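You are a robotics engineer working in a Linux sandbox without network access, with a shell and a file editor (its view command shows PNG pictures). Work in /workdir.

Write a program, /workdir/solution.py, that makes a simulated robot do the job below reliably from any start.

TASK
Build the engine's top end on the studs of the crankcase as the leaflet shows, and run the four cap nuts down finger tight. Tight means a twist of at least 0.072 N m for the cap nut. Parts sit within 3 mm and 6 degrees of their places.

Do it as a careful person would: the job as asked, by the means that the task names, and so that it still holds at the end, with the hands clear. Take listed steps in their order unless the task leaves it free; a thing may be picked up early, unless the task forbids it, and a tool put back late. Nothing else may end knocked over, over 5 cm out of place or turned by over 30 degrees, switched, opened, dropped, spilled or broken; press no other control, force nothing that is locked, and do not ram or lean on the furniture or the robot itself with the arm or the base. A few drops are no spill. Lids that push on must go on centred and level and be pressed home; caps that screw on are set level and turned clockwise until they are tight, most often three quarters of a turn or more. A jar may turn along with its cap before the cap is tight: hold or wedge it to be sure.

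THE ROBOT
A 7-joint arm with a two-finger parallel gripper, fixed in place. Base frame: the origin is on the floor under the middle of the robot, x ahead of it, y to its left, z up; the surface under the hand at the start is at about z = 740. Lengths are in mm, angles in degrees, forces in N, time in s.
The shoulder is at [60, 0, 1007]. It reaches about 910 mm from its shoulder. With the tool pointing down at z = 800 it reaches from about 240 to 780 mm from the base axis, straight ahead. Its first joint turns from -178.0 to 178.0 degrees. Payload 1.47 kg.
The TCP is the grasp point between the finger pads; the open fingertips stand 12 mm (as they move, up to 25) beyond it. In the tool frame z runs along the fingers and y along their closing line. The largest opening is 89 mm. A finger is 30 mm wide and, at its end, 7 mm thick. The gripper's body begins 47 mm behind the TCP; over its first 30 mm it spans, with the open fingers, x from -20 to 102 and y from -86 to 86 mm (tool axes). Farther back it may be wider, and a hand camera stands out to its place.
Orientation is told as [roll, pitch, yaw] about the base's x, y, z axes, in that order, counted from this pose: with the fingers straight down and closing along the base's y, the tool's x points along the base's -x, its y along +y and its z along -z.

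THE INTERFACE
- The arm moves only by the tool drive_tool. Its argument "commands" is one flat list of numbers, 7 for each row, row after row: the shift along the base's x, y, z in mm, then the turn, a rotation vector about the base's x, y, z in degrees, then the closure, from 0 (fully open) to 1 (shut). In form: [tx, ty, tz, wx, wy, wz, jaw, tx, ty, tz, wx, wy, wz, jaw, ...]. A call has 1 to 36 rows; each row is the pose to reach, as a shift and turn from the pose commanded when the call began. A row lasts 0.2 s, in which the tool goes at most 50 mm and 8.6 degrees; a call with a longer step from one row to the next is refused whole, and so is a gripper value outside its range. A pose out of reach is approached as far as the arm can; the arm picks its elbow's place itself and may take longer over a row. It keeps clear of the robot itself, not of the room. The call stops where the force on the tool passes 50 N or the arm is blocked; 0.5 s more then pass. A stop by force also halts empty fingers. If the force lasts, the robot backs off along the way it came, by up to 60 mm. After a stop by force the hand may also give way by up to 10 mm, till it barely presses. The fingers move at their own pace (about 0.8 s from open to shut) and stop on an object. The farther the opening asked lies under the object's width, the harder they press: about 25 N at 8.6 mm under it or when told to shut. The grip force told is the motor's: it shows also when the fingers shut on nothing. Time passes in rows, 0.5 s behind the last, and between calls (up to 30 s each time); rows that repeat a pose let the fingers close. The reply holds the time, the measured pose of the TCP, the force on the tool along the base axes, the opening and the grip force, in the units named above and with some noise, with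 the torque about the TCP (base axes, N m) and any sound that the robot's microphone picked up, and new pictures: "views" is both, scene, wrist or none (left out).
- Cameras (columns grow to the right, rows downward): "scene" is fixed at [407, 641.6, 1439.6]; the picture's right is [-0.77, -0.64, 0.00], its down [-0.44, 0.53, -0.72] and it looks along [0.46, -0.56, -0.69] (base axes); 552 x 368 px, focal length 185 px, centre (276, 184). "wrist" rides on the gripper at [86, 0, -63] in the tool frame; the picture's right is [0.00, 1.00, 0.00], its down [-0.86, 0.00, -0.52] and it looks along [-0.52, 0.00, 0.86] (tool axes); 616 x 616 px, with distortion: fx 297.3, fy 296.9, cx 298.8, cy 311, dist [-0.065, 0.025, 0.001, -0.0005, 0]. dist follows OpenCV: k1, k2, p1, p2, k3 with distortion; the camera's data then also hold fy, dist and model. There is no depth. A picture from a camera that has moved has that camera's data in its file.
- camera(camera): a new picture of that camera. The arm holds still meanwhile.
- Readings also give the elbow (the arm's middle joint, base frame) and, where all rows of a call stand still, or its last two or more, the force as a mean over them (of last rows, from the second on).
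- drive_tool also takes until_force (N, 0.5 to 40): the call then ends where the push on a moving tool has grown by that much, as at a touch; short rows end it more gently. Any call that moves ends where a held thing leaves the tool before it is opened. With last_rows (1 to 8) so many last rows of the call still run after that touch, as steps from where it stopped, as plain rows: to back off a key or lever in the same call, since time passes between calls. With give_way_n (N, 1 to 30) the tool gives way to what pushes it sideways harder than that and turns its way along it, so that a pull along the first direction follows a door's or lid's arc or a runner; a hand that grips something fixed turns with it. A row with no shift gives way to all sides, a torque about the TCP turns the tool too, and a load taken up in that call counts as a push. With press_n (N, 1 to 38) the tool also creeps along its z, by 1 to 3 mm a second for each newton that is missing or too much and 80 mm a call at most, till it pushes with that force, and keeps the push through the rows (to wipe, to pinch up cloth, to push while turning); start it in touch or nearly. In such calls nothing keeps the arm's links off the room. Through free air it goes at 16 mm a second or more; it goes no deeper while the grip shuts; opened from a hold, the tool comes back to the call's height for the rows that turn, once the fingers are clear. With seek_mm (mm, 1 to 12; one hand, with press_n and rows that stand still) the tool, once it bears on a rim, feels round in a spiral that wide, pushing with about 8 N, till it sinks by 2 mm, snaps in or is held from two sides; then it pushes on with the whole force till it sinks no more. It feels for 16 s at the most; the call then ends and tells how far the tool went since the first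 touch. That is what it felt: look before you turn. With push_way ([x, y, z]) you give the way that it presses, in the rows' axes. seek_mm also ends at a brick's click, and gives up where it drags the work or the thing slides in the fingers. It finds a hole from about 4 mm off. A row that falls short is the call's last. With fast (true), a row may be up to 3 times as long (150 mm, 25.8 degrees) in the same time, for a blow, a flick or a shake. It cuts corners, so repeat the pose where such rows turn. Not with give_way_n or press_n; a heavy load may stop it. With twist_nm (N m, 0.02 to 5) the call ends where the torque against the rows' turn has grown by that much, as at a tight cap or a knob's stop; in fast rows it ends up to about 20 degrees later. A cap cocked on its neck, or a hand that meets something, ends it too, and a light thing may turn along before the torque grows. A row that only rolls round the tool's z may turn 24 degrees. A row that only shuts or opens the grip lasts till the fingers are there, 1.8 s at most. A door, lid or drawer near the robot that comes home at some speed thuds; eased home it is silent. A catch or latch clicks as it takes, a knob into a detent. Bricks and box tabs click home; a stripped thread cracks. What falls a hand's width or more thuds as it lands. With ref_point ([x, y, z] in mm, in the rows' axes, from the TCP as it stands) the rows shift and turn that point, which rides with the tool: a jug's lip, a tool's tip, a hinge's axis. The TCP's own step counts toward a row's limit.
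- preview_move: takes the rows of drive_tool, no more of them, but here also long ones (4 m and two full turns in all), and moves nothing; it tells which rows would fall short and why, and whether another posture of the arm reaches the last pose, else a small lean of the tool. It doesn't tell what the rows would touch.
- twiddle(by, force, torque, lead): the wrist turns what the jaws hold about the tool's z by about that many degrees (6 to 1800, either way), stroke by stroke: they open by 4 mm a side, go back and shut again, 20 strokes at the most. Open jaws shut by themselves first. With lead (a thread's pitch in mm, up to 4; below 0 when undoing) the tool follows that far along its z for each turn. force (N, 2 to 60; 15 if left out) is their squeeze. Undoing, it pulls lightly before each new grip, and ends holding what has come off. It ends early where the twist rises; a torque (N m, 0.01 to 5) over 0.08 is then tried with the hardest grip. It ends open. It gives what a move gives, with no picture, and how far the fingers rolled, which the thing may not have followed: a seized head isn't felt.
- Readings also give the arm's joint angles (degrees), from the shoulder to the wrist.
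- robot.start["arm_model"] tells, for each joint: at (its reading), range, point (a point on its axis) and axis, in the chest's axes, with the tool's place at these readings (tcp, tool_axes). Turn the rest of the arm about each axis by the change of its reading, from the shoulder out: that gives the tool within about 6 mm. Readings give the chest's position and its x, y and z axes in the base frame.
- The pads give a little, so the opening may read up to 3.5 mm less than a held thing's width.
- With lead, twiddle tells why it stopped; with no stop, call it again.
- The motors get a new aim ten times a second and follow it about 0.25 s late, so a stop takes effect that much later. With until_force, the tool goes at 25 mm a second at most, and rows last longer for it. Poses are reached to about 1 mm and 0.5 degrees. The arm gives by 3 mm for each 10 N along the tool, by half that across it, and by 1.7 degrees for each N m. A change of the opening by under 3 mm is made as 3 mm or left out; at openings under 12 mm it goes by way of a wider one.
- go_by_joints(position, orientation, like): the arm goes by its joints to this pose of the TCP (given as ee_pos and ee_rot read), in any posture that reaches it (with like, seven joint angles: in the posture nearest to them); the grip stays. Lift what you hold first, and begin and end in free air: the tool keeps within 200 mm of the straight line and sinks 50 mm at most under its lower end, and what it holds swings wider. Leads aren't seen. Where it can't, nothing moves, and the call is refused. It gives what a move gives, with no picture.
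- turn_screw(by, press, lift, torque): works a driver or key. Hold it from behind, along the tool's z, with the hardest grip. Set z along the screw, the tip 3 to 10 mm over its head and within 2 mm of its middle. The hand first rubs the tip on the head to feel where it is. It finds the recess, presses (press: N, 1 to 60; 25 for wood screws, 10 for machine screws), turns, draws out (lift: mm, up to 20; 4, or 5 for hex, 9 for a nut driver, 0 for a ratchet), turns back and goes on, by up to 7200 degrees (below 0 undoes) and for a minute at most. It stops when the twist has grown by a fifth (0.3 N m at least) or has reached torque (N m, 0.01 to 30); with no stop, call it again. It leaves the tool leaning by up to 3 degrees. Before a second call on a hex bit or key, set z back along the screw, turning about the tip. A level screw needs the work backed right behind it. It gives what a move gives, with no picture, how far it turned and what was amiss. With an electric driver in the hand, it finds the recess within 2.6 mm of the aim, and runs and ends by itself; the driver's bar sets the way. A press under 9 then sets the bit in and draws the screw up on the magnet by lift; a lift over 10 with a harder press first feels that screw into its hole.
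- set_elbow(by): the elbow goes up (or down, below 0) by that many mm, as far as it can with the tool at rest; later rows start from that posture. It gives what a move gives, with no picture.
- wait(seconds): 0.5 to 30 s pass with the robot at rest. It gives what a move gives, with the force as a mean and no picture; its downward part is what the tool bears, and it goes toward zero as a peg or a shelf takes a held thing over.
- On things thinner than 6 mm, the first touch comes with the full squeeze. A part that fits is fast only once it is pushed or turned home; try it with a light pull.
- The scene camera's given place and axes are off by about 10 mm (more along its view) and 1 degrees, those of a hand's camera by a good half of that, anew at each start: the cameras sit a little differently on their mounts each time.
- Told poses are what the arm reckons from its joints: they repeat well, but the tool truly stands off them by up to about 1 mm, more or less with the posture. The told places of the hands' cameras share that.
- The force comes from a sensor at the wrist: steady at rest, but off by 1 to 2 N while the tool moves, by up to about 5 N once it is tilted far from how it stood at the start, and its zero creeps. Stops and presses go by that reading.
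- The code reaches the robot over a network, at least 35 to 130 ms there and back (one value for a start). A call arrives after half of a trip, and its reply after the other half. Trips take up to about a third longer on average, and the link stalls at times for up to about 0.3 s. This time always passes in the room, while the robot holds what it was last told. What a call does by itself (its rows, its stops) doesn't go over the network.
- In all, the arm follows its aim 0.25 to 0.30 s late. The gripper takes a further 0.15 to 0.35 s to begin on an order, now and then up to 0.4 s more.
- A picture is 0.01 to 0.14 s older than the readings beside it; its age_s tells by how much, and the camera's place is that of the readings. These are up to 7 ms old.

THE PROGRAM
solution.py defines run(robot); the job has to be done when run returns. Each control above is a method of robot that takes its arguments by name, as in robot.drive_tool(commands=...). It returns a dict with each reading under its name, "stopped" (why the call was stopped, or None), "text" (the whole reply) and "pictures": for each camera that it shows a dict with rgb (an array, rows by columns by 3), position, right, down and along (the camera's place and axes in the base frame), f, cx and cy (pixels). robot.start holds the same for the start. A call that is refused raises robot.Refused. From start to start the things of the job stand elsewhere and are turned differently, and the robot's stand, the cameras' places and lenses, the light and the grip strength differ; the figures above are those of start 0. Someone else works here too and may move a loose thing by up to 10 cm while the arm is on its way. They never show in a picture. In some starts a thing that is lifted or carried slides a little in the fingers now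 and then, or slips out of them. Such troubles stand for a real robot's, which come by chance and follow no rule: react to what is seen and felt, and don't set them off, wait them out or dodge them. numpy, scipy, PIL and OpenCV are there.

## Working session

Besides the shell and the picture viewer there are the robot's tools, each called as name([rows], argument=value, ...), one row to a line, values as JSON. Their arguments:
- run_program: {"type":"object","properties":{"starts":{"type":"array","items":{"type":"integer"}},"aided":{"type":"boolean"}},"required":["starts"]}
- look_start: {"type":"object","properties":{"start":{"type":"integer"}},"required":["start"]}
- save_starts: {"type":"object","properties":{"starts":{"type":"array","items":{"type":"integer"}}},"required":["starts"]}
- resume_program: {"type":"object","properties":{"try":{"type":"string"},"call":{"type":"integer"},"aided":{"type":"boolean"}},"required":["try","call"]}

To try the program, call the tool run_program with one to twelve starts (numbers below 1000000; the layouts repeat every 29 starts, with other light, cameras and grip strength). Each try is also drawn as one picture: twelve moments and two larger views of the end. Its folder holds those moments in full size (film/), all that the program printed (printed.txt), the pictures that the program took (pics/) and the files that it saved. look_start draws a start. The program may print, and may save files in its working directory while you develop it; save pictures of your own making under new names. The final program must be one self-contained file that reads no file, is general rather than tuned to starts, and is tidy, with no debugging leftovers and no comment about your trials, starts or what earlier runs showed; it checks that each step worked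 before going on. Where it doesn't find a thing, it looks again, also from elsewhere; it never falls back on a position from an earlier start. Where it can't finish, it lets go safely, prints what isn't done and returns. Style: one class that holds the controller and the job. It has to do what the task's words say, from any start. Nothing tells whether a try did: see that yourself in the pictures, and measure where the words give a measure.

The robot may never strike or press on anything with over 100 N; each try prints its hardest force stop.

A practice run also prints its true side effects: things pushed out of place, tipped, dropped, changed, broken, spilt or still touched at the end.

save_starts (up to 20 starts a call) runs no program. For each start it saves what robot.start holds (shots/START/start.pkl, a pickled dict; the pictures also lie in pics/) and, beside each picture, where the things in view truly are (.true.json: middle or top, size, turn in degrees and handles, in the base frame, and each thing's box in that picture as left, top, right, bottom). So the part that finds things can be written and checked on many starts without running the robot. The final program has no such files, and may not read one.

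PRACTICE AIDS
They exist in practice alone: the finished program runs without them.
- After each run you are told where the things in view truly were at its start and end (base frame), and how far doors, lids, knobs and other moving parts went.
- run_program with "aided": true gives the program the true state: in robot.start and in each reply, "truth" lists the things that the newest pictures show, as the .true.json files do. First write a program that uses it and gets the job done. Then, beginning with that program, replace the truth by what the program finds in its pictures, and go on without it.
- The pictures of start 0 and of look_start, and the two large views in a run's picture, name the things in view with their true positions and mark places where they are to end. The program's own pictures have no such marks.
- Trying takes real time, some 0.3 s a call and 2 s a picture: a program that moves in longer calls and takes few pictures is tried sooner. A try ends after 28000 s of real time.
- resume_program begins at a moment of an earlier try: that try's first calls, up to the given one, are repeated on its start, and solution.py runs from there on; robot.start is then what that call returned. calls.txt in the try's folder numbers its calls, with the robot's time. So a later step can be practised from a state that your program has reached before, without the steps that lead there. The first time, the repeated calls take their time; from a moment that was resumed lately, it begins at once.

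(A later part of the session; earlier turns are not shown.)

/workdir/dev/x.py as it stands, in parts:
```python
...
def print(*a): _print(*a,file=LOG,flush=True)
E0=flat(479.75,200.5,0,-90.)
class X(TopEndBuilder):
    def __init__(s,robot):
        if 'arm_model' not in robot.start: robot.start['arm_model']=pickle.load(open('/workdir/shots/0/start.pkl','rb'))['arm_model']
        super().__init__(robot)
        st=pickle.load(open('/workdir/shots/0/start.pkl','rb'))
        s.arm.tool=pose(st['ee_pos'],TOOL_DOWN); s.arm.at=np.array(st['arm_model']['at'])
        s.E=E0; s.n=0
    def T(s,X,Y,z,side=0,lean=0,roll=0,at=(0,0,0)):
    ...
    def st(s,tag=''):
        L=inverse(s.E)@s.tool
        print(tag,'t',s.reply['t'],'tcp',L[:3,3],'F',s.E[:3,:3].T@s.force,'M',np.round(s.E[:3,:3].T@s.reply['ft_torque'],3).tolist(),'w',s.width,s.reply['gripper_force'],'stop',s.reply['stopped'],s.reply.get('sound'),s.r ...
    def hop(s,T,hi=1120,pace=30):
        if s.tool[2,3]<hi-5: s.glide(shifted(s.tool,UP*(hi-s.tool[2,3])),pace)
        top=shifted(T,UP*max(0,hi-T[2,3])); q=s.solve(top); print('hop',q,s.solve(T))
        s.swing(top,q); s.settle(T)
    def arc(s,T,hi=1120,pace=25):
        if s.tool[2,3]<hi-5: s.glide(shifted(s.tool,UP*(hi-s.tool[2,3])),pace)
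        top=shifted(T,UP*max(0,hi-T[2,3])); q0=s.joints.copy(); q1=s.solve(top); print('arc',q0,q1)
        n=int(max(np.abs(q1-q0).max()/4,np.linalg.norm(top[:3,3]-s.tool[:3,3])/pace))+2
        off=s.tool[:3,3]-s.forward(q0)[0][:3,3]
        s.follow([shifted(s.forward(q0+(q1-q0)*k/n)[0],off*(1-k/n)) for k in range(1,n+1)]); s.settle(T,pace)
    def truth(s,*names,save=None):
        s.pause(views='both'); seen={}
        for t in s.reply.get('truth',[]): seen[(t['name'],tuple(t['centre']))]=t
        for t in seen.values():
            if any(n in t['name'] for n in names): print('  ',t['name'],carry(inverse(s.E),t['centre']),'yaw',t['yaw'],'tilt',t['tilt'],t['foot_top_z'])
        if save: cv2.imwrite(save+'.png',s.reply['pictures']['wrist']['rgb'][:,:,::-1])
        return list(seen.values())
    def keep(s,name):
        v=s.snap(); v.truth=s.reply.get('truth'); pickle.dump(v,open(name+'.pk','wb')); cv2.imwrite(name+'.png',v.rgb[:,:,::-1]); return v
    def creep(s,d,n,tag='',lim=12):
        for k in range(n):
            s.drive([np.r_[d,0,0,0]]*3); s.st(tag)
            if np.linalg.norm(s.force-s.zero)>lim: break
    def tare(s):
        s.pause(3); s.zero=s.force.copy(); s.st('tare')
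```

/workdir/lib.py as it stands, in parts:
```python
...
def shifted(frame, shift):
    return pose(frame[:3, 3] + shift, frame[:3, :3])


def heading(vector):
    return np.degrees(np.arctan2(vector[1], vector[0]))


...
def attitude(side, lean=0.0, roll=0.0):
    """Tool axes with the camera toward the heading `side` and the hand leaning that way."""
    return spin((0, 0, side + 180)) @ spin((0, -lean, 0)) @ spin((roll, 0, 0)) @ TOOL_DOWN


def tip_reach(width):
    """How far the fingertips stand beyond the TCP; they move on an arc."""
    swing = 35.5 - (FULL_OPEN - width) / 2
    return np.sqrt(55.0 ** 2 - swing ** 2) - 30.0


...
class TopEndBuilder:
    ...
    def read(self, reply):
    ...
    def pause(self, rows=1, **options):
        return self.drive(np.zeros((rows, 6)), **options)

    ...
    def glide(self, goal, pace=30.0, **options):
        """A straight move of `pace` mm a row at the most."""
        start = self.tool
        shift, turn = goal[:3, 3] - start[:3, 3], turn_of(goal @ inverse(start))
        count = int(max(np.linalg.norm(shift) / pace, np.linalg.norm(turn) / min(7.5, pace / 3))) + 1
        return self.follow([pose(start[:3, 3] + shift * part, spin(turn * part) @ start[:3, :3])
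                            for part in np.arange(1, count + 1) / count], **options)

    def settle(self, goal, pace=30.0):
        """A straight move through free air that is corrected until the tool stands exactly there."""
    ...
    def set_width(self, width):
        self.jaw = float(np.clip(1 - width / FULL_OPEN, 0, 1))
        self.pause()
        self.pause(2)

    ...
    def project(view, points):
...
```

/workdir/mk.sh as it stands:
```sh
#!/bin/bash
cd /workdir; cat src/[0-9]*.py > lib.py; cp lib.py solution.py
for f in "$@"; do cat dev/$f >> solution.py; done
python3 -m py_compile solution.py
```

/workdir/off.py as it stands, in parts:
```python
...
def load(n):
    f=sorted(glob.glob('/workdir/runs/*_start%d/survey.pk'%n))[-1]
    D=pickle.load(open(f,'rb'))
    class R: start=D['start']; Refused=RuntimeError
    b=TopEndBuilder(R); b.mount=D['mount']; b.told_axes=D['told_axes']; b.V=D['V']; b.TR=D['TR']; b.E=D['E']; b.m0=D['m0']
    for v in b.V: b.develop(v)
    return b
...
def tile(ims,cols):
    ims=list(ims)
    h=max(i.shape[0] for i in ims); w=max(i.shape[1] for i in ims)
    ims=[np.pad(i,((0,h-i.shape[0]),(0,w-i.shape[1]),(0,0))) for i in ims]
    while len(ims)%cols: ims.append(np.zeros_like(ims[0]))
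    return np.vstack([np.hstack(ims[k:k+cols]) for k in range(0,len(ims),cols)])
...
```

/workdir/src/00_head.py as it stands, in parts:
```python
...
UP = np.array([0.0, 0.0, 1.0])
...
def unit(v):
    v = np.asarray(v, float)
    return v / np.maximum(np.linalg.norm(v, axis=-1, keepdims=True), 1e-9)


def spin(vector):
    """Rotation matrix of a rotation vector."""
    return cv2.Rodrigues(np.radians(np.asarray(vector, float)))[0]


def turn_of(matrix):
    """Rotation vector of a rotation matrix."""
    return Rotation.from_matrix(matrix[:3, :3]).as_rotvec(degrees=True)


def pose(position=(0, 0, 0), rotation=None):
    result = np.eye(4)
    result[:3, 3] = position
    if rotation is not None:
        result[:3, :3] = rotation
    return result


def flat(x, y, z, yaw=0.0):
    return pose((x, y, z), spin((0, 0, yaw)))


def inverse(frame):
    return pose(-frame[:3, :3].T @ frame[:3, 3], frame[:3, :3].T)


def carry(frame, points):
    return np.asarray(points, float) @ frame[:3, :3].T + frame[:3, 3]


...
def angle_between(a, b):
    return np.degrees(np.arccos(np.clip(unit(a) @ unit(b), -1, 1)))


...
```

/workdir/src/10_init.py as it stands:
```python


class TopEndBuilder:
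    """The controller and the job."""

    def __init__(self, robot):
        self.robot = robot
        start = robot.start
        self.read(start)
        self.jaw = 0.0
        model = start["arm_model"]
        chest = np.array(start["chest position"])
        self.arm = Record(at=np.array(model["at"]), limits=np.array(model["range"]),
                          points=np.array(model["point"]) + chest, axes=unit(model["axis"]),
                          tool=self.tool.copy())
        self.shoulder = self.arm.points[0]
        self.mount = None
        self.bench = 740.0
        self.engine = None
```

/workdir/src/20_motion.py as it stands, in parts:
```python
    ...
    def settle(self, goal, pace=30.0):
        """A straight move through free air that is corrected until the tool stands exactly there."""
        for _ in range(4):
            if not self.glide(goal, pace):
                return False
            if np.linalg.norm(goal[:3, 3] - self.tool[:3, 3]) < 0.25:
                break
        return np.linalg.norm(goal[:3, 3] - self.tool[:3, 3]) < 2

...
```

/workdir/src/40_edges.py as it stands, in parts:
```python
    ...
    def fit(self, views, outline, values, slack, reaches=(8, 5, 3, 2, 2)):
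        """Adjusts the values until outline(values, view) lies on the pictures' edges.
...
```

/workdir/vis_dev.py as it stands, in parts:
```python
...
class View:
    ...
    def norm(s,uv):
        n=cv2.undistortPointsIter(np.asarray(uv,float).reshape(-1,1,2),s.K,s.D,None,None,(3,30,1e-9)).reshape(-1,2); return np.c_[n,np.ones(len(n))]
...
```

View /workdir/v/a.png

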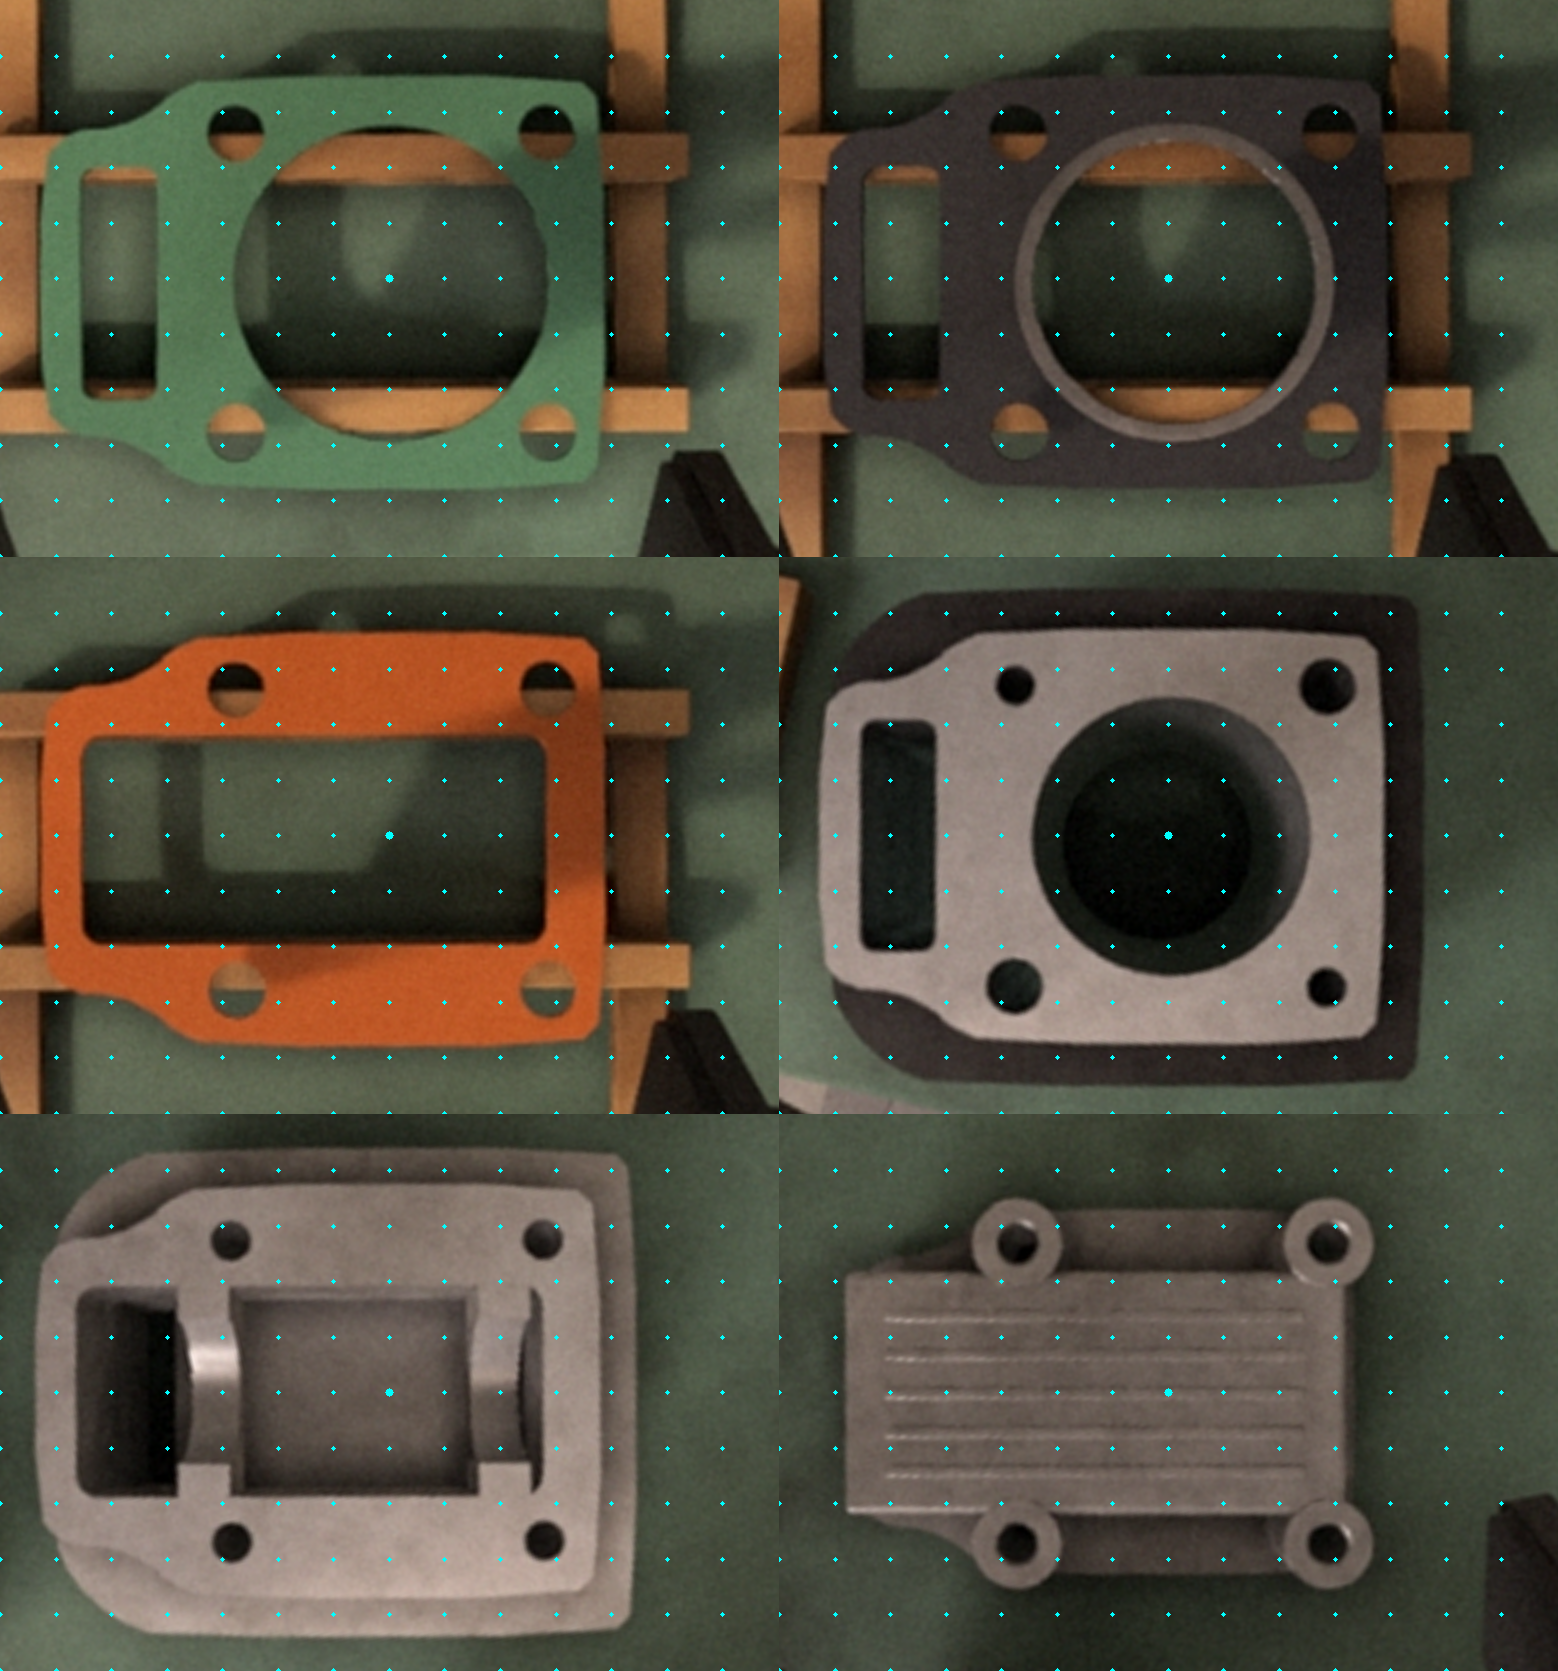

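```bash
cd /workdir && python3 - <<'EOF'
s=open('src/00_head.py').read()
s=s.rstrip()+'\n'
open('src/00_head.py','w').write(s)
EOF
cat > src/05_parts.py <<'EOF'


def stroke(vertices, z=0.0):
    """Points and tangents along a line of (x, y) vertices."""
    vertices = np.c_[vertices, np.full(len(vertices), z)]
    pieces = []
    for start, end in zip(vertices, vertices[1:]):
        count = int(np.linalg.norm(end - start) / 2.5) + 1
        parts = (np.arange(count)[:, None] + 0.5) / count
        pieces.append(np.c_[start + parts * (end - start), np.tile(unit(end - start), (count, 1))])
    return np.vstack(pieces)


def ring(x, y, radius, z=0.0):
    angles = np.linspace(0, 2 * np.pi, int(2 * radius) + 12, endpoint=False)
    cos, sin, zero = np.cos(angles), np.sin(angles), np.zeros_like(angles)
    return np.c_[x + radius * cos, y + radius * sin, z + zero, -sin, cos, zero]


def both_sides(vertices, z=0.0):
    return [stroke(np.multiply(vertices, (1, side)), z) for side in (1, -1)]


def window(left, right, half):
    return both_sides([(left, 0), (left, half - 2), (left + 2, half), (right - 2, half), (right, half - 2), (right, 0)])


def casting(name, height, lines):
    return Record(name=name, height=height, lines=np.vstack(lines))


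DECK, PISTON_TOP, STUD_TIP = 100.0, 39.0, 153.5
STUDS = np.array([(28.0, 27.0), (-28.0, -27.0), (28.0, -27.0), (-28.0, 27.0)])
RIM = both_sides([(-63.1, 0), (-62.1, 23.8), (-58.2, 27.2), (-50.5, 28.1), (-43.4, 31), (-34.4, 36.3), (-15, 37.1),
                  (15, 37.1), (34.5, 35.9), (37.3, 32.4), (38.3, 0)])
TUNNEL = window(-55.7, -42.2, 20.6)
WIDE_HOLES = [ring(x, y, 5.1) for x, y in STUDS]
HOLES = [ring(x, y, 3.5) for x, y in STUDS]
BOSSES = [boss[np.abs(boss[:, 1]) > 22] for boss in (ring(x, y, 8.0) for x, y in STUDS)]

BASE_GASKET = casting("base gasket", 1.0, RIM + TUNNEL + WIDE_HOLES + [ring(0, 0, 28.2)])
FIRE_GASKET = casting("fire ring gasket", 1.5, RIM + TUNNEL + WIDE_HOLES + [ring(0, 0, 25.2), ring(0, 0, 28.5)])
COVER_GASKET = casting("cover gasket", 1.0, RIM + window(-55.7, 28, 18.6) + WIDE_HOLES)
BARREL = casting("barrel", 76.0, RIM + TUNNEL + WIDE_HOLES[:2] + HOLES[2:] + [ring(0, 0, 25.0)])
HEAD = casting("head", 52.0, RIM + HOLES + both_sides([(-56, 0), (-56, 16.7), (-54, 18.7), (-38, 18.7), (-38, 13)])
               + both_sides([(-28, 13), (-28, 18.7), (16, 18.7), (16, 13)]) + both_sides([(27.7, 0), (27.7, 16)]))
COVER = casting("cover", 25.0, BOSSES + HOLES + both_sides([(-58.4, 0), (-58.4, 21.5), (-35, 21.5)])
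                + both_sides([(-21, 21.5), (21, 21.5)]) + both_sides([(31.5, 0), (31.5, 19)]))
EOF
python3 - <<'EOF'
s=open('/workdir/src/10_init.py').read()
if not s.startswith('\n\n'): s='\n\n'+s.lstrip('\n')
open('/workdir/src/10_init.py','w').write(s)
EOF
cat >> src/40_edges.py <<'EOF'

    def fit_casting(self, views, part, guess, slack, reaches=(8, 5, 3, 2, 2)):
        """The part's pose near a guess, and the share of its outline that the pictures bear out."""
        def placed(values):
            return guess @ pose(values[:3], spin(values[3:]))

        def outline(values, view):
            frame = placed(values)
            return carry(frame, part.lines[:, :3]), part.lines[:, 3:] @ frame[:3, :3].T

        values, share, _ = self.fit(views, outline, np.zeros(6), slack, reaches)
        return placed(values), share
EOF
cat >> off.py <<'EOF'
def draw(b,v,P,im=None,col=(255,0,255),sc=1):
    im=cv2.resize(v.rgb,None,fx=sc,fy=sc,interpolation=cv2.INTER_CUBIC) if im is None else im
    for p in b.project(v,P):
        cv2.circle(im,tuple(np.round(((p+.5)*sc-.5)*16).astype(int).tolist()),12,col,-1,cv2.LINE_AA,4)
    return im
NAMES={'base gasket':(BASE_GASKET,12.4),'fire ring gasket':(FIRE_GASKET,12.4),'cover gasket':(COVER_GASKET,12.4),'new cylinder barrel':(BARREL,7.9),'new cylinder head':(HEAD,7.9),'finned cam cover':(COVER,12.4)}
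def truepose(t):
    return flat(*t['centre'][:2],t['foot_top_z'][1],t['yaw'])@pose((NAMES[t['name']][1],0,0))
EOF
./mk.sh; cat > t1.py <<'EOF'
from off import *
for n in (0,1,2,7,16):
    b=load(n)
    for t in b.TR:
        if t['name'] in NAMES:
            part=NAMES[t['name']][0]; G=truepose(t)
            V=[v for v in b.V if angle_between(v.eye[:3,3]-G[:3,3],UP)<35 and np.linalg.norm(v.eye[:3,3]-G[:3,3])<450]
            if not V: continue
            t0=time.time(); F,sh=b.fit_casting(V,part,G,[3,3,3,3,3,3],(3,2,2)); D=inverse(G)@F
            print(n,t['name'][-12:],len(V),D[:3,3],turn_of(D),round(sh,2),'z %.1f'%F[2,3],round(time.time()-t0,2))
EOF
python3 t1.py
```

```text
0 inder barrel 4 [ 0.18 -0.24  1.11] [-0.09 -0.05 -0.19] 0.97 z 817.1 0.02
0 ylinder head 7 [-0.66  0.22  0.32] [-0.28 -0.09  0.25] 0.92 z 792.3 0.02
0 ed cam cover 3 [-0.88 -0.38  0.95] [0.84 0.92 0.15] 0.91 z 765.9 0.01
0 base gasket 3 [-0.65 -0.36 -0.12] [-0.64  0.55  0.03] 0.91 z 752.9 0.01
0  ring gasket 5 [ 0.07 -0.53  1.14] [0.01 0.36 0.11] 0.87 z 754.1 0.02
0 cover gasket 6 [-0.41 -0.65  0.98] [0.42 0.01 0.15] 0.92 z 754.0 0.03
1 inder barrel 4 [0.14 0.13 0.56] [-0.02  0.17 -0.39] 0.99 z 816.6 0.02
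1 ylinder head 3 [ 0.03 -0.36  1.27] [-0.12  0.33 -0.07] 0.99 z 793.3 0.01
1 ed cam cover 6 [0.07 0.52 0.43] [-0.21  0.23  0.08] 0.93 z 765.4 0.02
1 base gasket 3 [ 0.12 -0.2   0.67] [0.52 0.21 0.24] 0.91 z 753.7 0.01
1  ring gasket 6 [ 0.49 -0.14  0.99] [0.22 0.04 0.11] 0.91 z 754.0 0.03
1 cover gasket 5 [-0.1  -0.26  0.57] [ 0.22 -0.47  0.14] 0.95 z 753.6 0.02
2 inder barrel 2 [ 0.37 -0.56 -0.29] [-0.49 -0.02 -0.31] 1.0 z 815.7 0.01
2 ylinder head 5 [ 0.65 -0.3   0.13] [-0.21 -0.07  0.45] 0.99 z 792.1 0.02
2 ed cam cover 5 [ 0.89  0.25 -0.11] [ 0.47 -0.61 -0.43] 0.94 z 764.9 0.02
2 base gasket 4 [0.9  0.52 0.24] [-0.08  0.08  0.23] 0.92 z 753.2 0.02
2  ring gasket 6 [ 0.38 -0.24  0.72] [0.4  0.   0.25] 0.92 z 753.7 0.03
2 cover gasket 4 [-0.25  0.37  0.54] [ 0.2  -0.04  0.21] 0.96 z 753.5 0.02
7 inder barrel 3 [ 0.61 -0.1   0.96] [ 0.12 -0.12  0.15] 1.0 z 817.0 0.01
7 ylinder head 4 [ 0.14 -0.37  1.05] [-0.22  0.06 -0.2 ] 0.99 z 793.0 0.02
7 ed cam cover 8 [-0.42 -0.39  0.35] [ 0.   -0.11 -0.56] 0.97 z 765.4 0.03
7 base gasket 3 [-0.44  0.29 -0.15] [ 0.18  0.35 -0.05] 0.92 z 752.9 0.01
7  ring gasket 6 [-0.3   0.24  0.85] [ 0.1   0.1  -0.26] 0.9 z 753.8 0.03
7 cover gasket 5 [-0.34  0.35  0.73] [ 0.28  0.   -0.03] 0.96 z 753.7 0.03
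16 inder barrel 5 [ 0.43 -0.37  0.86] [-0.27  0.09 -0.44] 1.0 z 816.9 0.02
16 ylinder head 6 [0.25 0.09 0.63] [-0.06 -0.01 -0.37] 0.98 z 792.6 0.03
16 ed cam cover 7 [-0.3   0.78  0.12] [-0.07  0.02  0.34] 0.97 z 765.1 0.03
16 base gasket 3 [ 0.75 -0.16  1.5 ] [ 0.98 -0.02 -0.33] 0.91 z 754.5 0.02
16  ring gasket 5 [ 0.08 -0.19  0.67] [ 0.17 -0.06 -0.34] 0.91 z 753.7 0.02
16 cover gasket 5 [0.42 0.45 0.68] [0.66 0.31 0.41] 0.88 z 753.7 0.02
```

```bash
cd /workdir && python3 - <<'EOF'
s=open('dev/x.py').read()
s=s.replace("s.E=E0; s.n=0","s.E=E0; s.n=0; D=pickle.load(open('/workdir/runs/009_start0/survey.pk','rb')); s.mount=D['mount']; s.told_axes=D['told_axes']")
s+='''    def thread(s,T,depth=10,tag='thread'):
        s.tare(); s.glide(shifted(T,-UP*depth),1,until_force=5); s.st(tag)
        if s.reply['stopped']:
            s.creep((0,0,-0.8),6,'creep',lim=8)
    def dowel(b,p,stud,side,lean,zrel,pickside=None):
        R=b.E[:3,:3]@attitude(side if pickside is None else pickside,lean); tip=tip_reach(10)
        zed=741+15*np.sin(np.radians(lean)) if lean else 748
        at=np.array([0,0,tip]); G=pose(np.r_[p,zed]-R@at,R)
        b.set_width(24); b.hop(shifted(G,UP*30)); b.settle(G,10); b.set_width(0); b.st('shut')
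        b.glide(shifted(G,UP*30),8); up=zed-740
        T=b.T(*stud,993.5+up+3,side,lean,at=at); b.arc(T); b.keep('dow%d_%d'%(stud[0],zrel))
        b.thread(T,12)
        if np.linalg.norm(b.force-b.zero)>5:
            b.pause(3,press_n=8,seek_mm=3,push_way=[0,0,-1]); b.st('seek'); print(b.reply['text'][-400:])
        b.glide(shifted(b.tool,UP*(b.T(*stud,zrel+up,side,lean,at=at)[2,3]-b.tool[2,3])),8,until_force=6); b.st('down')
        b.set_width(18); b.st('open'); print(b.reply['text'][-120:]); b.truth('dowel')
        b.glide(shifted(b.tool,UP*(1060-b.tool[2,3])),30)
    def inhand(b,part,guess,name):
        v=b.keep(name); F,sh=b.fit_casting([v],part,b.tool@guess,[3,3,3,5,5,3],(10,6,4,2,2)); D=inverse(b.tool@guess)@F
        print('inhand',name,np.round(D[:3,3],2).tolist(),np.round(turn_of(D),2).tolist(),round(sh,2)); return inverse(b.tool)@F
'''
open('dev/x.py','w').write(s)
EOF
cat > dev/e1.py <<'EOF'
def run(robot):
    b=X(robot)
    b.dowel((591,335),(-28,-27),180,30,870,-135)
    b.dowel((613,268),(28,27),0,30,870,-150)
    P=flat(302,451,753,-91)@pose((12.4,0,0))
    R=P[:3,:3]@attitude(0,35); at=np.array([15,0,tip_reach(73)])
    G=pose(carry(P,(27,0,-4.5))-R@at,R)
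    b.set_width(84); b.hop(shifted(G,UP*30)); v=b.keep('g1pre'); P2,sh=b.fit_casting([v],BASE_GASKET,P,[3,3,.5,.3,.3,3]); print(sh,(inverse(P)@P2)[:3,3],turn_of(inverse(P)@P2))
    G=P2@inverse(P)@G; G[2,3]+=P[2,3]-P2[2,3]
    b.settle(G,10); b.st('at'); b.set_width(71); b.st('shut'); H=inverse(b.tool)@P2
    H=b.inhand(BASE_GASKET,H,'g1a'); b.glide(shifted(b.tool,UP*30),8); H=b.inhand(BASE_GASKET,H,'g1b'); b.truth('base')
    T=b.E@pose((0,0,993.5+8))@inverse(H); b.arc(T); H=b.inhand(BASE_GASKET,H,'g1c')
    T=b.E@pose((0,0,993.5+4))@inverse(H); b.settle(T); b.thread(T,12)
    T=b.E@pose((0,0,854))@inverse(H); b.glide(T,8,until_force=5); b.st('down'); H=b.inhand(BASE_GASKET,H,'g1d')
    T=b.E@pose((0,0,852))@inverse(H); b.settle(T); b.tare(); b.creep((0,0,-1),8,'creep',lim=4); H=b.inhand(BASE_GASKET,H,'g1e'); b.truth('base')
    b.set_width(82); b.truth('base','dowel',save='g1f'); b.glide(shifted(b.tool,UP*(1060-b.tool[2,3])),30)
EOF
./mk.sh x.py e1.py
cat > last.sh <<'EOF'
#!/bin/bash
d=$(ls -d /workdir/runs/* | tail -1); echo $d; cat $d/log.txt | sed 's/stop None None None//; s/the force on the tool changed.*//' | cut -c1-${1:-150}
EOF
chmod +x last.sh
```

```text
(no output)
```

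run_program(starts=[0], aided=true)

```text
start 0: the program ran to its end; ended at 156 s after 107 calls; force stops 0; side effects: none; picture: runs/014_start0/film.png
truly, at the start (base frame, mm): new cylinder barrel middle [326.0, -33.0, 778.0], turned -77.0 degrees; new cylinder head middle [500.0, -31.0, 766.0], turned -102.0 degrees; finned cam cover middle [627.0, -59.0, 752.0], turned -102.0 degrees; base gasket middle [302.0, 451.0, 753.0], turned -91.0 degrees; fire ring gasket middle [414.0, 450.0, 753.0], turned -91.0 degrees; cover gasket middle [526.0, 448.0, 753.0], turned -91.0 degrees; hollow dowel middle [635.0, 160.0, 748.0], turned -62.0 degrees; hollow dowel middle [591.0, 335.0, 748.0], turned -40.0 degrees; hollow dowel middle [613.0, 268.0, 748.0], turned 28.0 degrees; hollow dowel middle [267.0, 281.0, 748.0], turned 21.0 degrees; new camshaft middle [493.0, 78.0, 755.0], turned -14.0 degrees; cap nut middle [609.0, 471.0, 748.0], turned 132.0 degrees; cap nut middle [591.0, 211.0, 748.0], turned 117.0 degrees; cap nut middle [586.0, 77.0, 748.0], turned 155.0 degrees; spark plug box middle [365.0, -225.0, 750.0], turned -6.0 degrees; piston ring box middle [480.0, -225.0, 748.0], turned -86.0 degrees
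truly, at the end (base frame, mm): new cylinder barrel middle [326.0, -33.0, 778.0], turned -77.0 degrees; new cylinder head middle [500.0, -31.0, 766.0], turned -102.0 degrees; finned cam cover middle [627.0, -59.0, 752.0], turned -102.0 degrees; base gasket middle [480.0, 213.0, 845.0], turned -90.0 degrees; fire ring gasket middle [414.0, 450.0, 753.0], turned -91.0 degrees; cover gasket middle [526.0, 448.0, 753.0], turned -91.0 degrees; hollow dowel middle [453.0, 228.0, 840.0], turned -76.0 degrees; hollow dowel middle [507.0, 172.0, 840.0], turned 171.0 degrees; hollow dowel middle [267.0, 281.0, 748.0], turned 21.0 degrees; cap nut middle [609.0, 471.0, 748.0], turned 132.0 degrees; cap nut middle [591.0, 211.0, 748.0], turned 117.0 degrees; dowel block middle [330.0, 207.0, 749.0], turned -90.0 degrees; gasket rest middle [414.0, 449.0, 746.0], turned -91.0 degrees; top end leaflet middle [807.0, -34.0, 873.0], turned -90.0 degrees
```

```bash
cd /workdir && ./last.sh
```

```text
/workdir/runs/014_start0
hop [ 45.   32.4  -0.   52.8 -30.1  94.1 -92.4] [ 42.2  41.1  -0.1  89.7 -38.   54.2 -68.7]
shut t 18.6 tcp [-143.4  102.4  769.4] F [-0.3 -0.5  0.3] M [0.02, -0.02, 0.01] w 10.0 25.2 
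arc [ 43.2  32.7   3.6  52.4 -32.3  94.9 -91.3] [ 44.   14.1  -0.   75.5 -22.7 110.7 -50.3]
tare t 31.9 tcp [ -41.   -26.9 1025.4] F [-0.3 -0.2 -0.1] M [0.03, -0.07, 0.01] w 10.0 25.5 
thread t 34.6 tcp [ -40.2  -26.6 1014.5] F [-0.2 -0.4  0. ] M [0.04, -0.02, 0.03] w 10.0 24.7 
down t 39.8 tcp [-40.1 -26.6 900.3] F [-0.1 -0.1  0.4] M [0.0, 0.02, 0.0] w 10.0 24.8 
open t 41.9 tcp [-40.1 -26.6 900.4] F [-0.2 -0.   0.4] M [-0.01, 0.0, -0.01] w 18.0 0.1 
 of: [220.0, -140.0]
chest position: [0.1, -0.2, 1007.0]
chest axes: [[1.0, 0.0, 0.0], [0.0, 1.0, 0.0], [0.0, 0.0, 1.0]]
   hollow dowel [ 40.5 155.2 748. ] yaw -62.0 tilt 0 [740.0, 756.0]
   hollow dowel [-27.5 -26.8 840. ] yaw -76.0 tilt 3 [831.0, 848.0]
   hollow dowel [-67.5 133.2 748. ] yaw 28.0 tilt 0 [740.0, 756.0]
   dowel block [  -6.5 -149.8  749. ] yaw -90.0 tilt 0 [740.0, 759.0]
hop [ 39.2  36.2  -0.   45.9 -30.3 101.4 -86. ] [ 36.5  42.   -0.   87.6 -35.2  59.4 -62.8]
shut t 60.1 tcp [-77.2 126.4 769.9] F [-0.1 -0.5  0.3] M [0.04, -0.02, 0.01] w 10.0 25.1 
arc [ 38.3  36.4   2.1  45.6 -31.6 101.9 -85.9] [  5.5  -5.8   0.  103.7  30.3  80.4  90.8]
tare t 81.1 tcp [  40.3   27.6 1026.9] F [ 0.   0.1 -0.1] M [-0.01, 0.01, 0.0] w 10.0 24.8 
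thread t 84.2 tcp [  40.4   27.1 1013.7] F [0.2 0.3 0.1] M [-0.02, 0.05, 0.0] w 10.0 25.3 
down t 89.3 tcp [ 40.2  26.9 901.3] F [-2.   2.5  1. ] M [0.03, 0.04, -0.04] w 10.0 24.9 
open t 91.4 tcp [ 41.1  26.6 901.3] F [ 0.3 -0.  -0.6] M [0.0, 0.07, 0.0] w 18.0 0.0 
 of: [100.0, -240.0]
chest position: [0.1, -0.2, 1007.0]
chest axes: [[1.0, 0.0, 0.0], [0.0, 1.0, 0.0], [0.0, 0.0, 1.0]]
   hollow dowel [ 40.5 155.2 748. ] yaw -62.0 tilt 0 [740.0, 756.0]
   hollow dowel [ 28.5  27.2 840. ] yaw 170.0 tilt 2 [832.0, 848.0]
   hollow dowel [ -80.5 -212.8  748. ] yaw 21.0 tilt 0 [740.0, 756.0]
   dowel block [  -6.5 -149.8  749. ] yaw -90.0 tilt 0 [740.0, 759.0]
hop [ 52.2 -21.1   0.  124.7  26.6  50.3 130.7] [ 60.2  11.9   0.1 138.1  95.2  16.1  60.4]
0.8138390474541243 [-0.8 -0.4  0.9] [-0.   0.2  0.2]
at t 108.4 tcp [-214.1 -179.1  771.6] F [-0.1  0.4 -0.2] M [-0.05, 0.02, 0.03] w 84.4 0.1 
shut t 110.8 tcp [-214.4 -178.8  771.1] F [-0.3 -0.2  0.1] M [0.02, -0.02, -0.01] w 74.0 19.4 
inhand g1a [0.55, -0.33, 0.27] [-0.4, -0.01, 0.01] 0.87
inhand g1b [-0.12, 0.08, -0.02] [-0.04, -0.04, 0.15] 0.93
   base gasket [-250.5 -177.8  783. ] yaw -91.0 tilt 1 [782.0, 784.0]
arc [ 49.5 -20.9   2.1 124.5  28.2  50.9 129.6] [  5.9 -11.4   0.  111.2  35.7  78.3  89.3]
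inhand g1c [-0.14, 0.13, 0.04] [-0.02, 0.07, -0.14] 0.85
tare t 129.9 tcp [  24.8   -0.1 1015. ] F [ 0.1 -0.  -0.3] M [0.0, 0.04, -0.02] w 74.0 18.3 
thread t 133.0 tcp [  23.6   -0.8 1001.3] F [ 0.1 -0.2 -0.1] M [0.02, 0.02, -0.01] w 74.0 18.4 
down t 139.0 tcp [ 24.1   0.1 871.4] F [ 0.1 -0.1  0.2] M [0.0, 0.0, -0.01] w 74.0 18.5 
inhand g1d [1.07, -0.01, -0.03] [0.19, -0.52, -0.85] 0.49
tare t 144.0 tcp [ 23.3   0.9 868. ] F [ 0.  -0.1 -0.1] M [0.01, 0.03, -0.02] w 74.0 18.8 
creep t 145.1 tcp [ 23.5   0.9 867.1] F [-0.1 -0.   0.3] M [0.01, -0.04, -0.03] w 74.0 19.7 
creep t 146.3 tcp [ 23.8   1.1 866.8] F [-0.1 -0.2  1.7] M [0.06, -0.07, -0.03] w 74.0 18.6 
creep t 147.5 tcp [ 23.9   1.1 866.8] F [ 0.  -0.3  2.8] M [0.07, -0.06, -0.03] w 74.0 18.8 
creep t 148.6 tcp [ 24.    1.1 866.6] F [ 0.  -1.2  4.9] M [0.1, -0.07, -0.03] w 74.0 19.1 
inhand g1e [-0.95, -0.0, 0.04] [-0.33, 0.68, -1.02] 0.46
   base gasket [-13.5   1.2 848. ] yaw -90.0 tilt 1 [847.0, 850.0]
   base gasket [-12.5   0.2 845. ] yaw -90.0 tilt 5 [839.0, 850.0]
   hollow dowel [ 40.5 155.2 748. ] yaw -62.0 tilt 0 [740.0, 756.0]
   hollow dowel [-27.5 -26.8 840. ] yaw -76.0 tilt 3 [831.0, 848.0]
   hollow dowel [ 28.5  27.2 840. ] yaw 171.0 tilt 3 [831.0, 848.0]
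   hollow dowel [ -80.5 -212.8  748. ] yaw 21.0 tilt 0 [740.0, 756.0]
   dowel block [  -6.5 -149.8  749. ] yaw -90.0 tilt 0 [740.0, 759.0]
```

```bash
cd /workdir && python3 - <<'EOF'
import cv2,numpy as np
d='runs/014_start0/'
ims=[]
for n,(x,y,w) in (('g1c',(295,340,170)),('g1d',(295,340,170)),('g1e',(295,340,170)),('g1f',(295,340,170))):
    im=cv2.imread(d+n+'.png'); ims.append(cv2.resize(im[y-110:y+110,x-w:x+w],None,fx=2.3,fy=2.3,interpolation=cv2.INTER_CUBIC))
cv2.imwrite('v/a.png',np.vstack([np.hstack(ims[:2]),np.hstack(ims[2:])]))
EOF
tail -22 runs/014_start0/calls.txt | tr '\n' ';'
```

```text
86 127.2 s drive_tool;87 128.0 s drive_tool;88 128.7 s drive_tool;89 129.9 s drive_tool;90 133.0 s drive_tool;91 139.0 s drive_tool;92 139.7 s drive_tool;93 140.5 s drive_tool;94 141.3 s drive_tool;95 142.1 s drive_tool;96 142.8 s drive_tool;97 144.0 s drive_tool;98 145.1 s drive_tool;99 146.3 s drive_tool;100 147.5 s drive_tool;101 148.6 s drive_tool;102 149.4 s drive_tool;103 150.2 s drive_tool;104 151.8 s drive_tool;105 152.8 s drive_tool;106 153.5 s drive_tool;107 155.5 s drive_tool;
```

View /workdir/v/a.png

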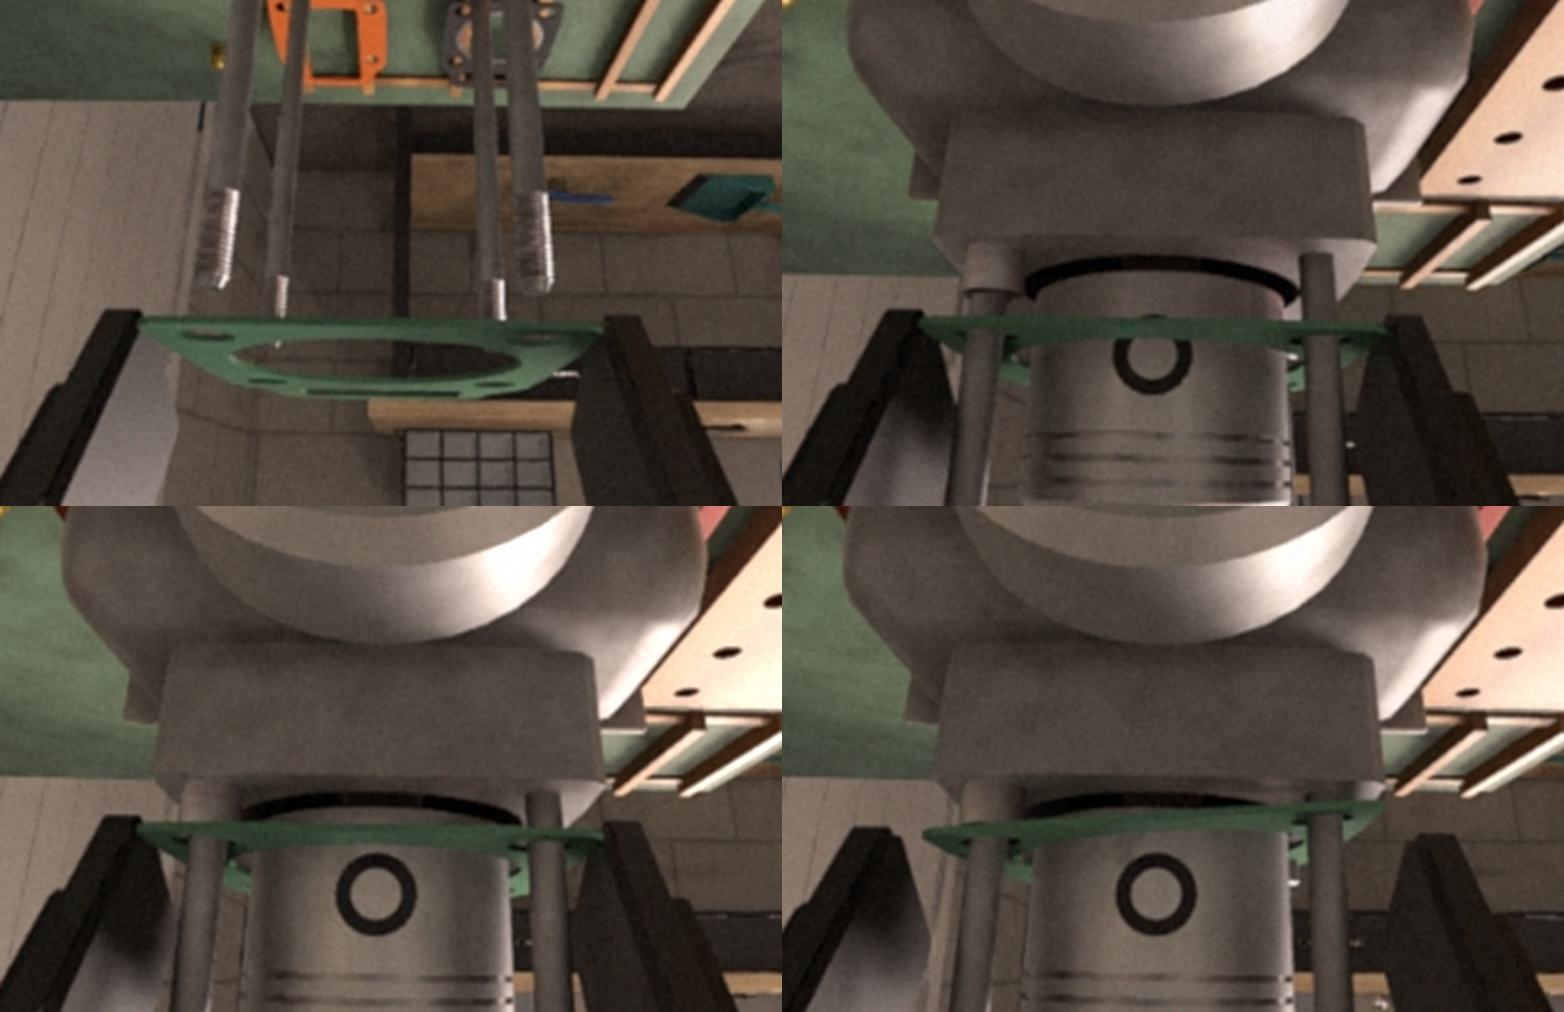

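```bash
cd /workdir && cat > dev/e1.py <<'EOF'
def run(robot):
    b=X(robot); b.jaw=1-71/88.8
    R=b.E[:3,:3]@attitude(0,35)
    T0=pose(carry(b.E,(24.6,0,871.4-854+851)),R)
    b.tare()
    for dx,dy in [(0,0),(.5,0),(1,0),(-.5,0),(-1,0),(0,.5),(0,1),(0,-.5),(0,-1)]:
        T=shifted(T0,b.E[:3,:3]@(dx,dy,0)); b.settle(shifted(T,UP*2)); b.settle(T)
        for k in range(1,6):
            b.glide(shifted(T,-UP*1.3*k)); b.pause(2)
            if np.linalg.norm(b.force-b.zero)>4: break
        b.st('%s %s k=%d'%(dx,dy,k)); print(b.reply['ee_rot'])
        b.glide(shifted(b.tool,UP*7),2)
    b.truth('base','dowel')
EOF
./mk.sh x.py e1.py
```

```text
(no output)
```

resume_program(try="014_start0", call=91, aided=true)

```text
start 0: the program ran to its end; ended at 283 s after 169 calls; force stops 0; side effects: top base gasket is still touched; picture: runs/015_start0/film.png
truly, at the start (base frame, mm): new cylinder barrel middle [326.0, -33.0, 778.0], turned -77.0 degrees; new cylinder head middle [500.0, -31.0, 766.0], turned -102.0 degrees; finned cam cover middle [627.0, -59.0, 752.0], turned -102.0 degrees; base gasket middle [302.0, 451.0, 753.0], turned -91.0 degrees; fire ring gasket middle [414.0, 450.0, 753.0], turned -91.0 degrees; cover gasket middle [526.0, 448.0, 753.0], turned -91.0 degrees; hollow dowel middle [635.0, 160.0, 748.0], turned -62.0 degrees; hollow dowel middle [591.0, 335.0, 748.0], turned -40.0 degrees; hollow dowel middle [613.0, 268.0, 748.0], turned 28.0 degrees; hollow dowel middle [267.0, 281.0, 748.0], turned 21.0 degrees; new camshaft middle [493.0, 78.0, 755.0], turned -14.0 degrees; cap nut middle [609.0, 471.0, 748.0], turned 132.0 degrees; cap nut middle [591.0, 211.0, 748.0], turned 117.0 degrees; cap nut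 middle [586.0, 77.0, 748.0], turned 155.0 degrees; spark plug box middle [365.0, -225.0, 750.0], turned -6.0 degrees; piston ring box middle [480.0, -225.0, 748.0], turned -86.0 degrees
truly, at the end (base frame, mm): new cylinder barrel middle [326.0, -33.0, 778.0], turned -77.0 degrees; new cylinder head middle [500.0, -31.0, 766.0], turned -102.0 degrees; finned cam cover middle [627.0, -59.0, 752.0], turned -102.0 degrees; base gasket middle [478.0, 213.0, 853.0], turned -90.0 degrees; fire ring gasket middle [414.0, 450.0, 753.0], turned -91.0 degrees; cover gasket middle [526.0, 448.0, 753.0], turned -91.0 degrees; hollow dowel middle [635.0, 160.0, 748.0], turned -62.0 degrees; hollow dowel middle [453.0, 228.0, 840.0], turned -81.0 degrees; hollow dowel middle [507.0, 172.0, 840.0], turned 168.0 degrees; hollow dowel middle [267.0, 281.0, 748.0], turned 21.0 degrees; new camshaft middle [493.0, 78.0, 755.0], turned -14.0 degrees; cap nut middle [591.0, 211.0, 748.0], turned 117.0 degrees; dowel block middle [330.0, 207.0, 749.0], turned -90.0 degrees; gasket rest middle [414.0, 449.0, 746.0], turned -91.0 degrees; top end leaflet middle [807.0, -34.0, 873.0], turned -90.0 degrees; spark plug box middle [365.0, -225.0, 750.0], turned -6.0 degrees
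```

```bash
cd /workdir && ./last.sh
```

```text
/workdir/runs/015_start0
tare t 140.1 tcp [ 24.2   0.1 871.9] F [ 0.1 -0.1 -0.1] M [0.01, 0.02, -0.02] w 74.0 19.0 
0 0 k=5 t 154.8 tcp [ 23.7  -0.1 862.5] F [0.2 0.1 1.9] M [-0.0, -0.04, 0.01] w 74.0 19.0 
[-0.4, -34.8, 90.3]
0.5 0 k=5 t 170.8 tcp [ 25.2   0.1 862.5] F [ 0.2 -0.2  2.2] M [-0.03, -0.03, 0.01] w 74.0 18.8 
[-0.3, -34.8, 90.3]
1 0 k=5 t 187.1 tcp [ 25.7   0.2 862.6] F [-0.1  0.6  0.2] M [-0.01, 0.0, 0.01] w 74.0 18.9 
[0.1, -35.2, 90.0]
-0.5 0 k=5 t 203.2 tcp [ 23.9   0.2 862.7] F [ 0.6 -1.9  1.8] M [-0.12, 0.01, 0.0] w 74.0 18.9 
[0.2, -34.9, 90.1]
-1 0 k=5 t 216.3 tcp [ 23.8   0.1 862.6] F [ 3.3 -0.1  4. ] M [-0.02, -0.1, -0.05] w 74.0 19.2 
[0.2, -35.2, 89.9]
0 0.5 k=5 t 232.5 tcp [ 24.7   0.2 862.7] F [-0.1 -2.5 -0.9] M [-0.03, -0.01, -0.02] w 74.0 18.4 
[-0.1, -34.8, 90.2]
0 1 k=5 t 248.7 tcp [ 24.4   0.6 862. ] F [ 0.  -2.1  0.8] M [-0.28, -0.03, 0.05] w 74.0 19.6 
[0.4, -35.1, 89.9]
0 -0.5 k=5 t 265.0 tcp [ 25.   -0.1 862.6] F [0.  1.6 1.4] M [0.1, -0.02, -0.02] w 74.0 18.5 
[-0.3, -34.5, 90.2]
0 -1 k=5 t 281.0 tcp [ 24.4  -1.1 862.8] F [-0.1  2.5  3.1] M [0.2, -0.03, -0.02] w 74.0 19.2 
[-0.2, -35.2, 90.2]
   base gasket [-12.5  -1.8 853. ] yaw -90.0 tilt 4 [848.0, 857.0]
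   hollow dowel [ 40.5 155.2 748. ] yaw -62.0 tilt 0 [740.0, 756.0]
   hollow dowel [-27.5 -26.8 840. ] yaw -81.0 tilt 4 [831.0, 848.0]
   hollow dowel [ 28.5  27.2 840. ] yaw 168.0 tilt 3 [831.0, 848.0]
   hollow dowel [ -80.5 -212.8  748. ] yaw 21.0 tilt 0 [740.0, 756.0]
   dowel block [  -6.5 -149.8  749. ] yaw -90.0 tilt 0 [740.0, 759.0]
```

```bash
cd /workdir && python3 - <<'EOF'
s=open('src/20_motion.py').read()
s=s.replace("""        for _ in range(4):
            if not self.glide(goal, pace):
                return False
            if np.linalg.norm(goal[:3, 3] - self.tool[:3, 3]) < 0.25:
                break
""","""        for _ in range(5):
            if not self.glide(goal, pace):
                return False
            if np.linalg.norm(goal[:3, 3] - self.tool[:3, 3]) < 0.3 and np.linalg.norm(turn_of(goal @ inverse(self.tool))) < 0.25:
                break
""")
open('src/20_motion.py','w').write(s)
s=open('dev/x.py').read()
s+='''    def steps(b,T,n,d=1.5,lim=5,tag='step',quiet=False):
        for k in range(1,n+1):
            b.glide(shifted(T,-UP*d*k)); 
            if not quiet: b.st(tag)
            if np.linalg.norm(b.force-b.zero)>lim: break
        if quiet: b.st(tag)
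    def locate(b,part,P,name,side=0,up=95):
        T=P@pose((-20,0,up),attitude(side,-15)); b.hop(T); v=b.keep(name); P2,sh=b.fit_casting([v],part,P,[3,3,1,.3,.3,3]); print(name,round(sh,2),(inverse(P)@P2)[:3,3],turn_of(inverse(P)@P2))
        return flat(P2[0,3],P2[1,3],P[2,3],heading(P2[:3,0]))
'''
open('dev/x.py','w').write(s)
EOF
cat > dev/e1.py <<'EOF'
def run(robot):
    b=X(robot); b.jaw=1-71/88.8
    R=b.E[:3,:3]@attitude(0,35)
    T=pose(carry(b.E,(24.6,0,871.4-854+851)),R)
    b.tare(); b.settle(T); b.steps(T,4,1.5,quiet=True); b.truth('base')
    b.set_width(82); b.truth('base',save='g1f'); b.glide(shifted(b.tool,UP*(1060-b.tool[2,3])),30)
    b.set_width(79)
    P=b.locate(BARREL,flat(326,-33,816,-77)@pose((7.9,0,0)),'barrel')
    G=P@pose((-5,0,tip_reach(79)+2),attitude(0)); b.settle(shifted(G,UP*10)); b.settle(G); b.tare(); b.steps(G,10,1,4,'fin'); print('tip z',b.tool[2,3]-tip_reach(79))
    G[2,3]=b.tool[2,3]+tip_reach(73)-tip_reach(79)+.2; b.settle(shifted(G,UP*3)); b.settle(G)
    b.set_width(0); b.st('shut'); H=b.inhand(BARREL,inverse(b.tool)@P,'b1')
    b.glide(shifted(b.tool,UP*30),4); b.tare(); H=b.inhand(BARREL,H,'b2'); b.truth('barrel')
    T=b.E@pose((0,0,993.5+76+8))@inverse(H); b.arc(T,1110,20); H=b.inhand(BARREL,H,'b3'); b.truth('barrel')
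    T=b.E@pose((0,0,993.5+76+3))@inverse(H); b.settle(T); b.tare(); b.steps(T,12,1.5,8); b.truth('barrel'); H=b.inhand(BARREL,H,'b4')
EOF
./mk.sh x.py e1.py
```

```text
(no output)
```

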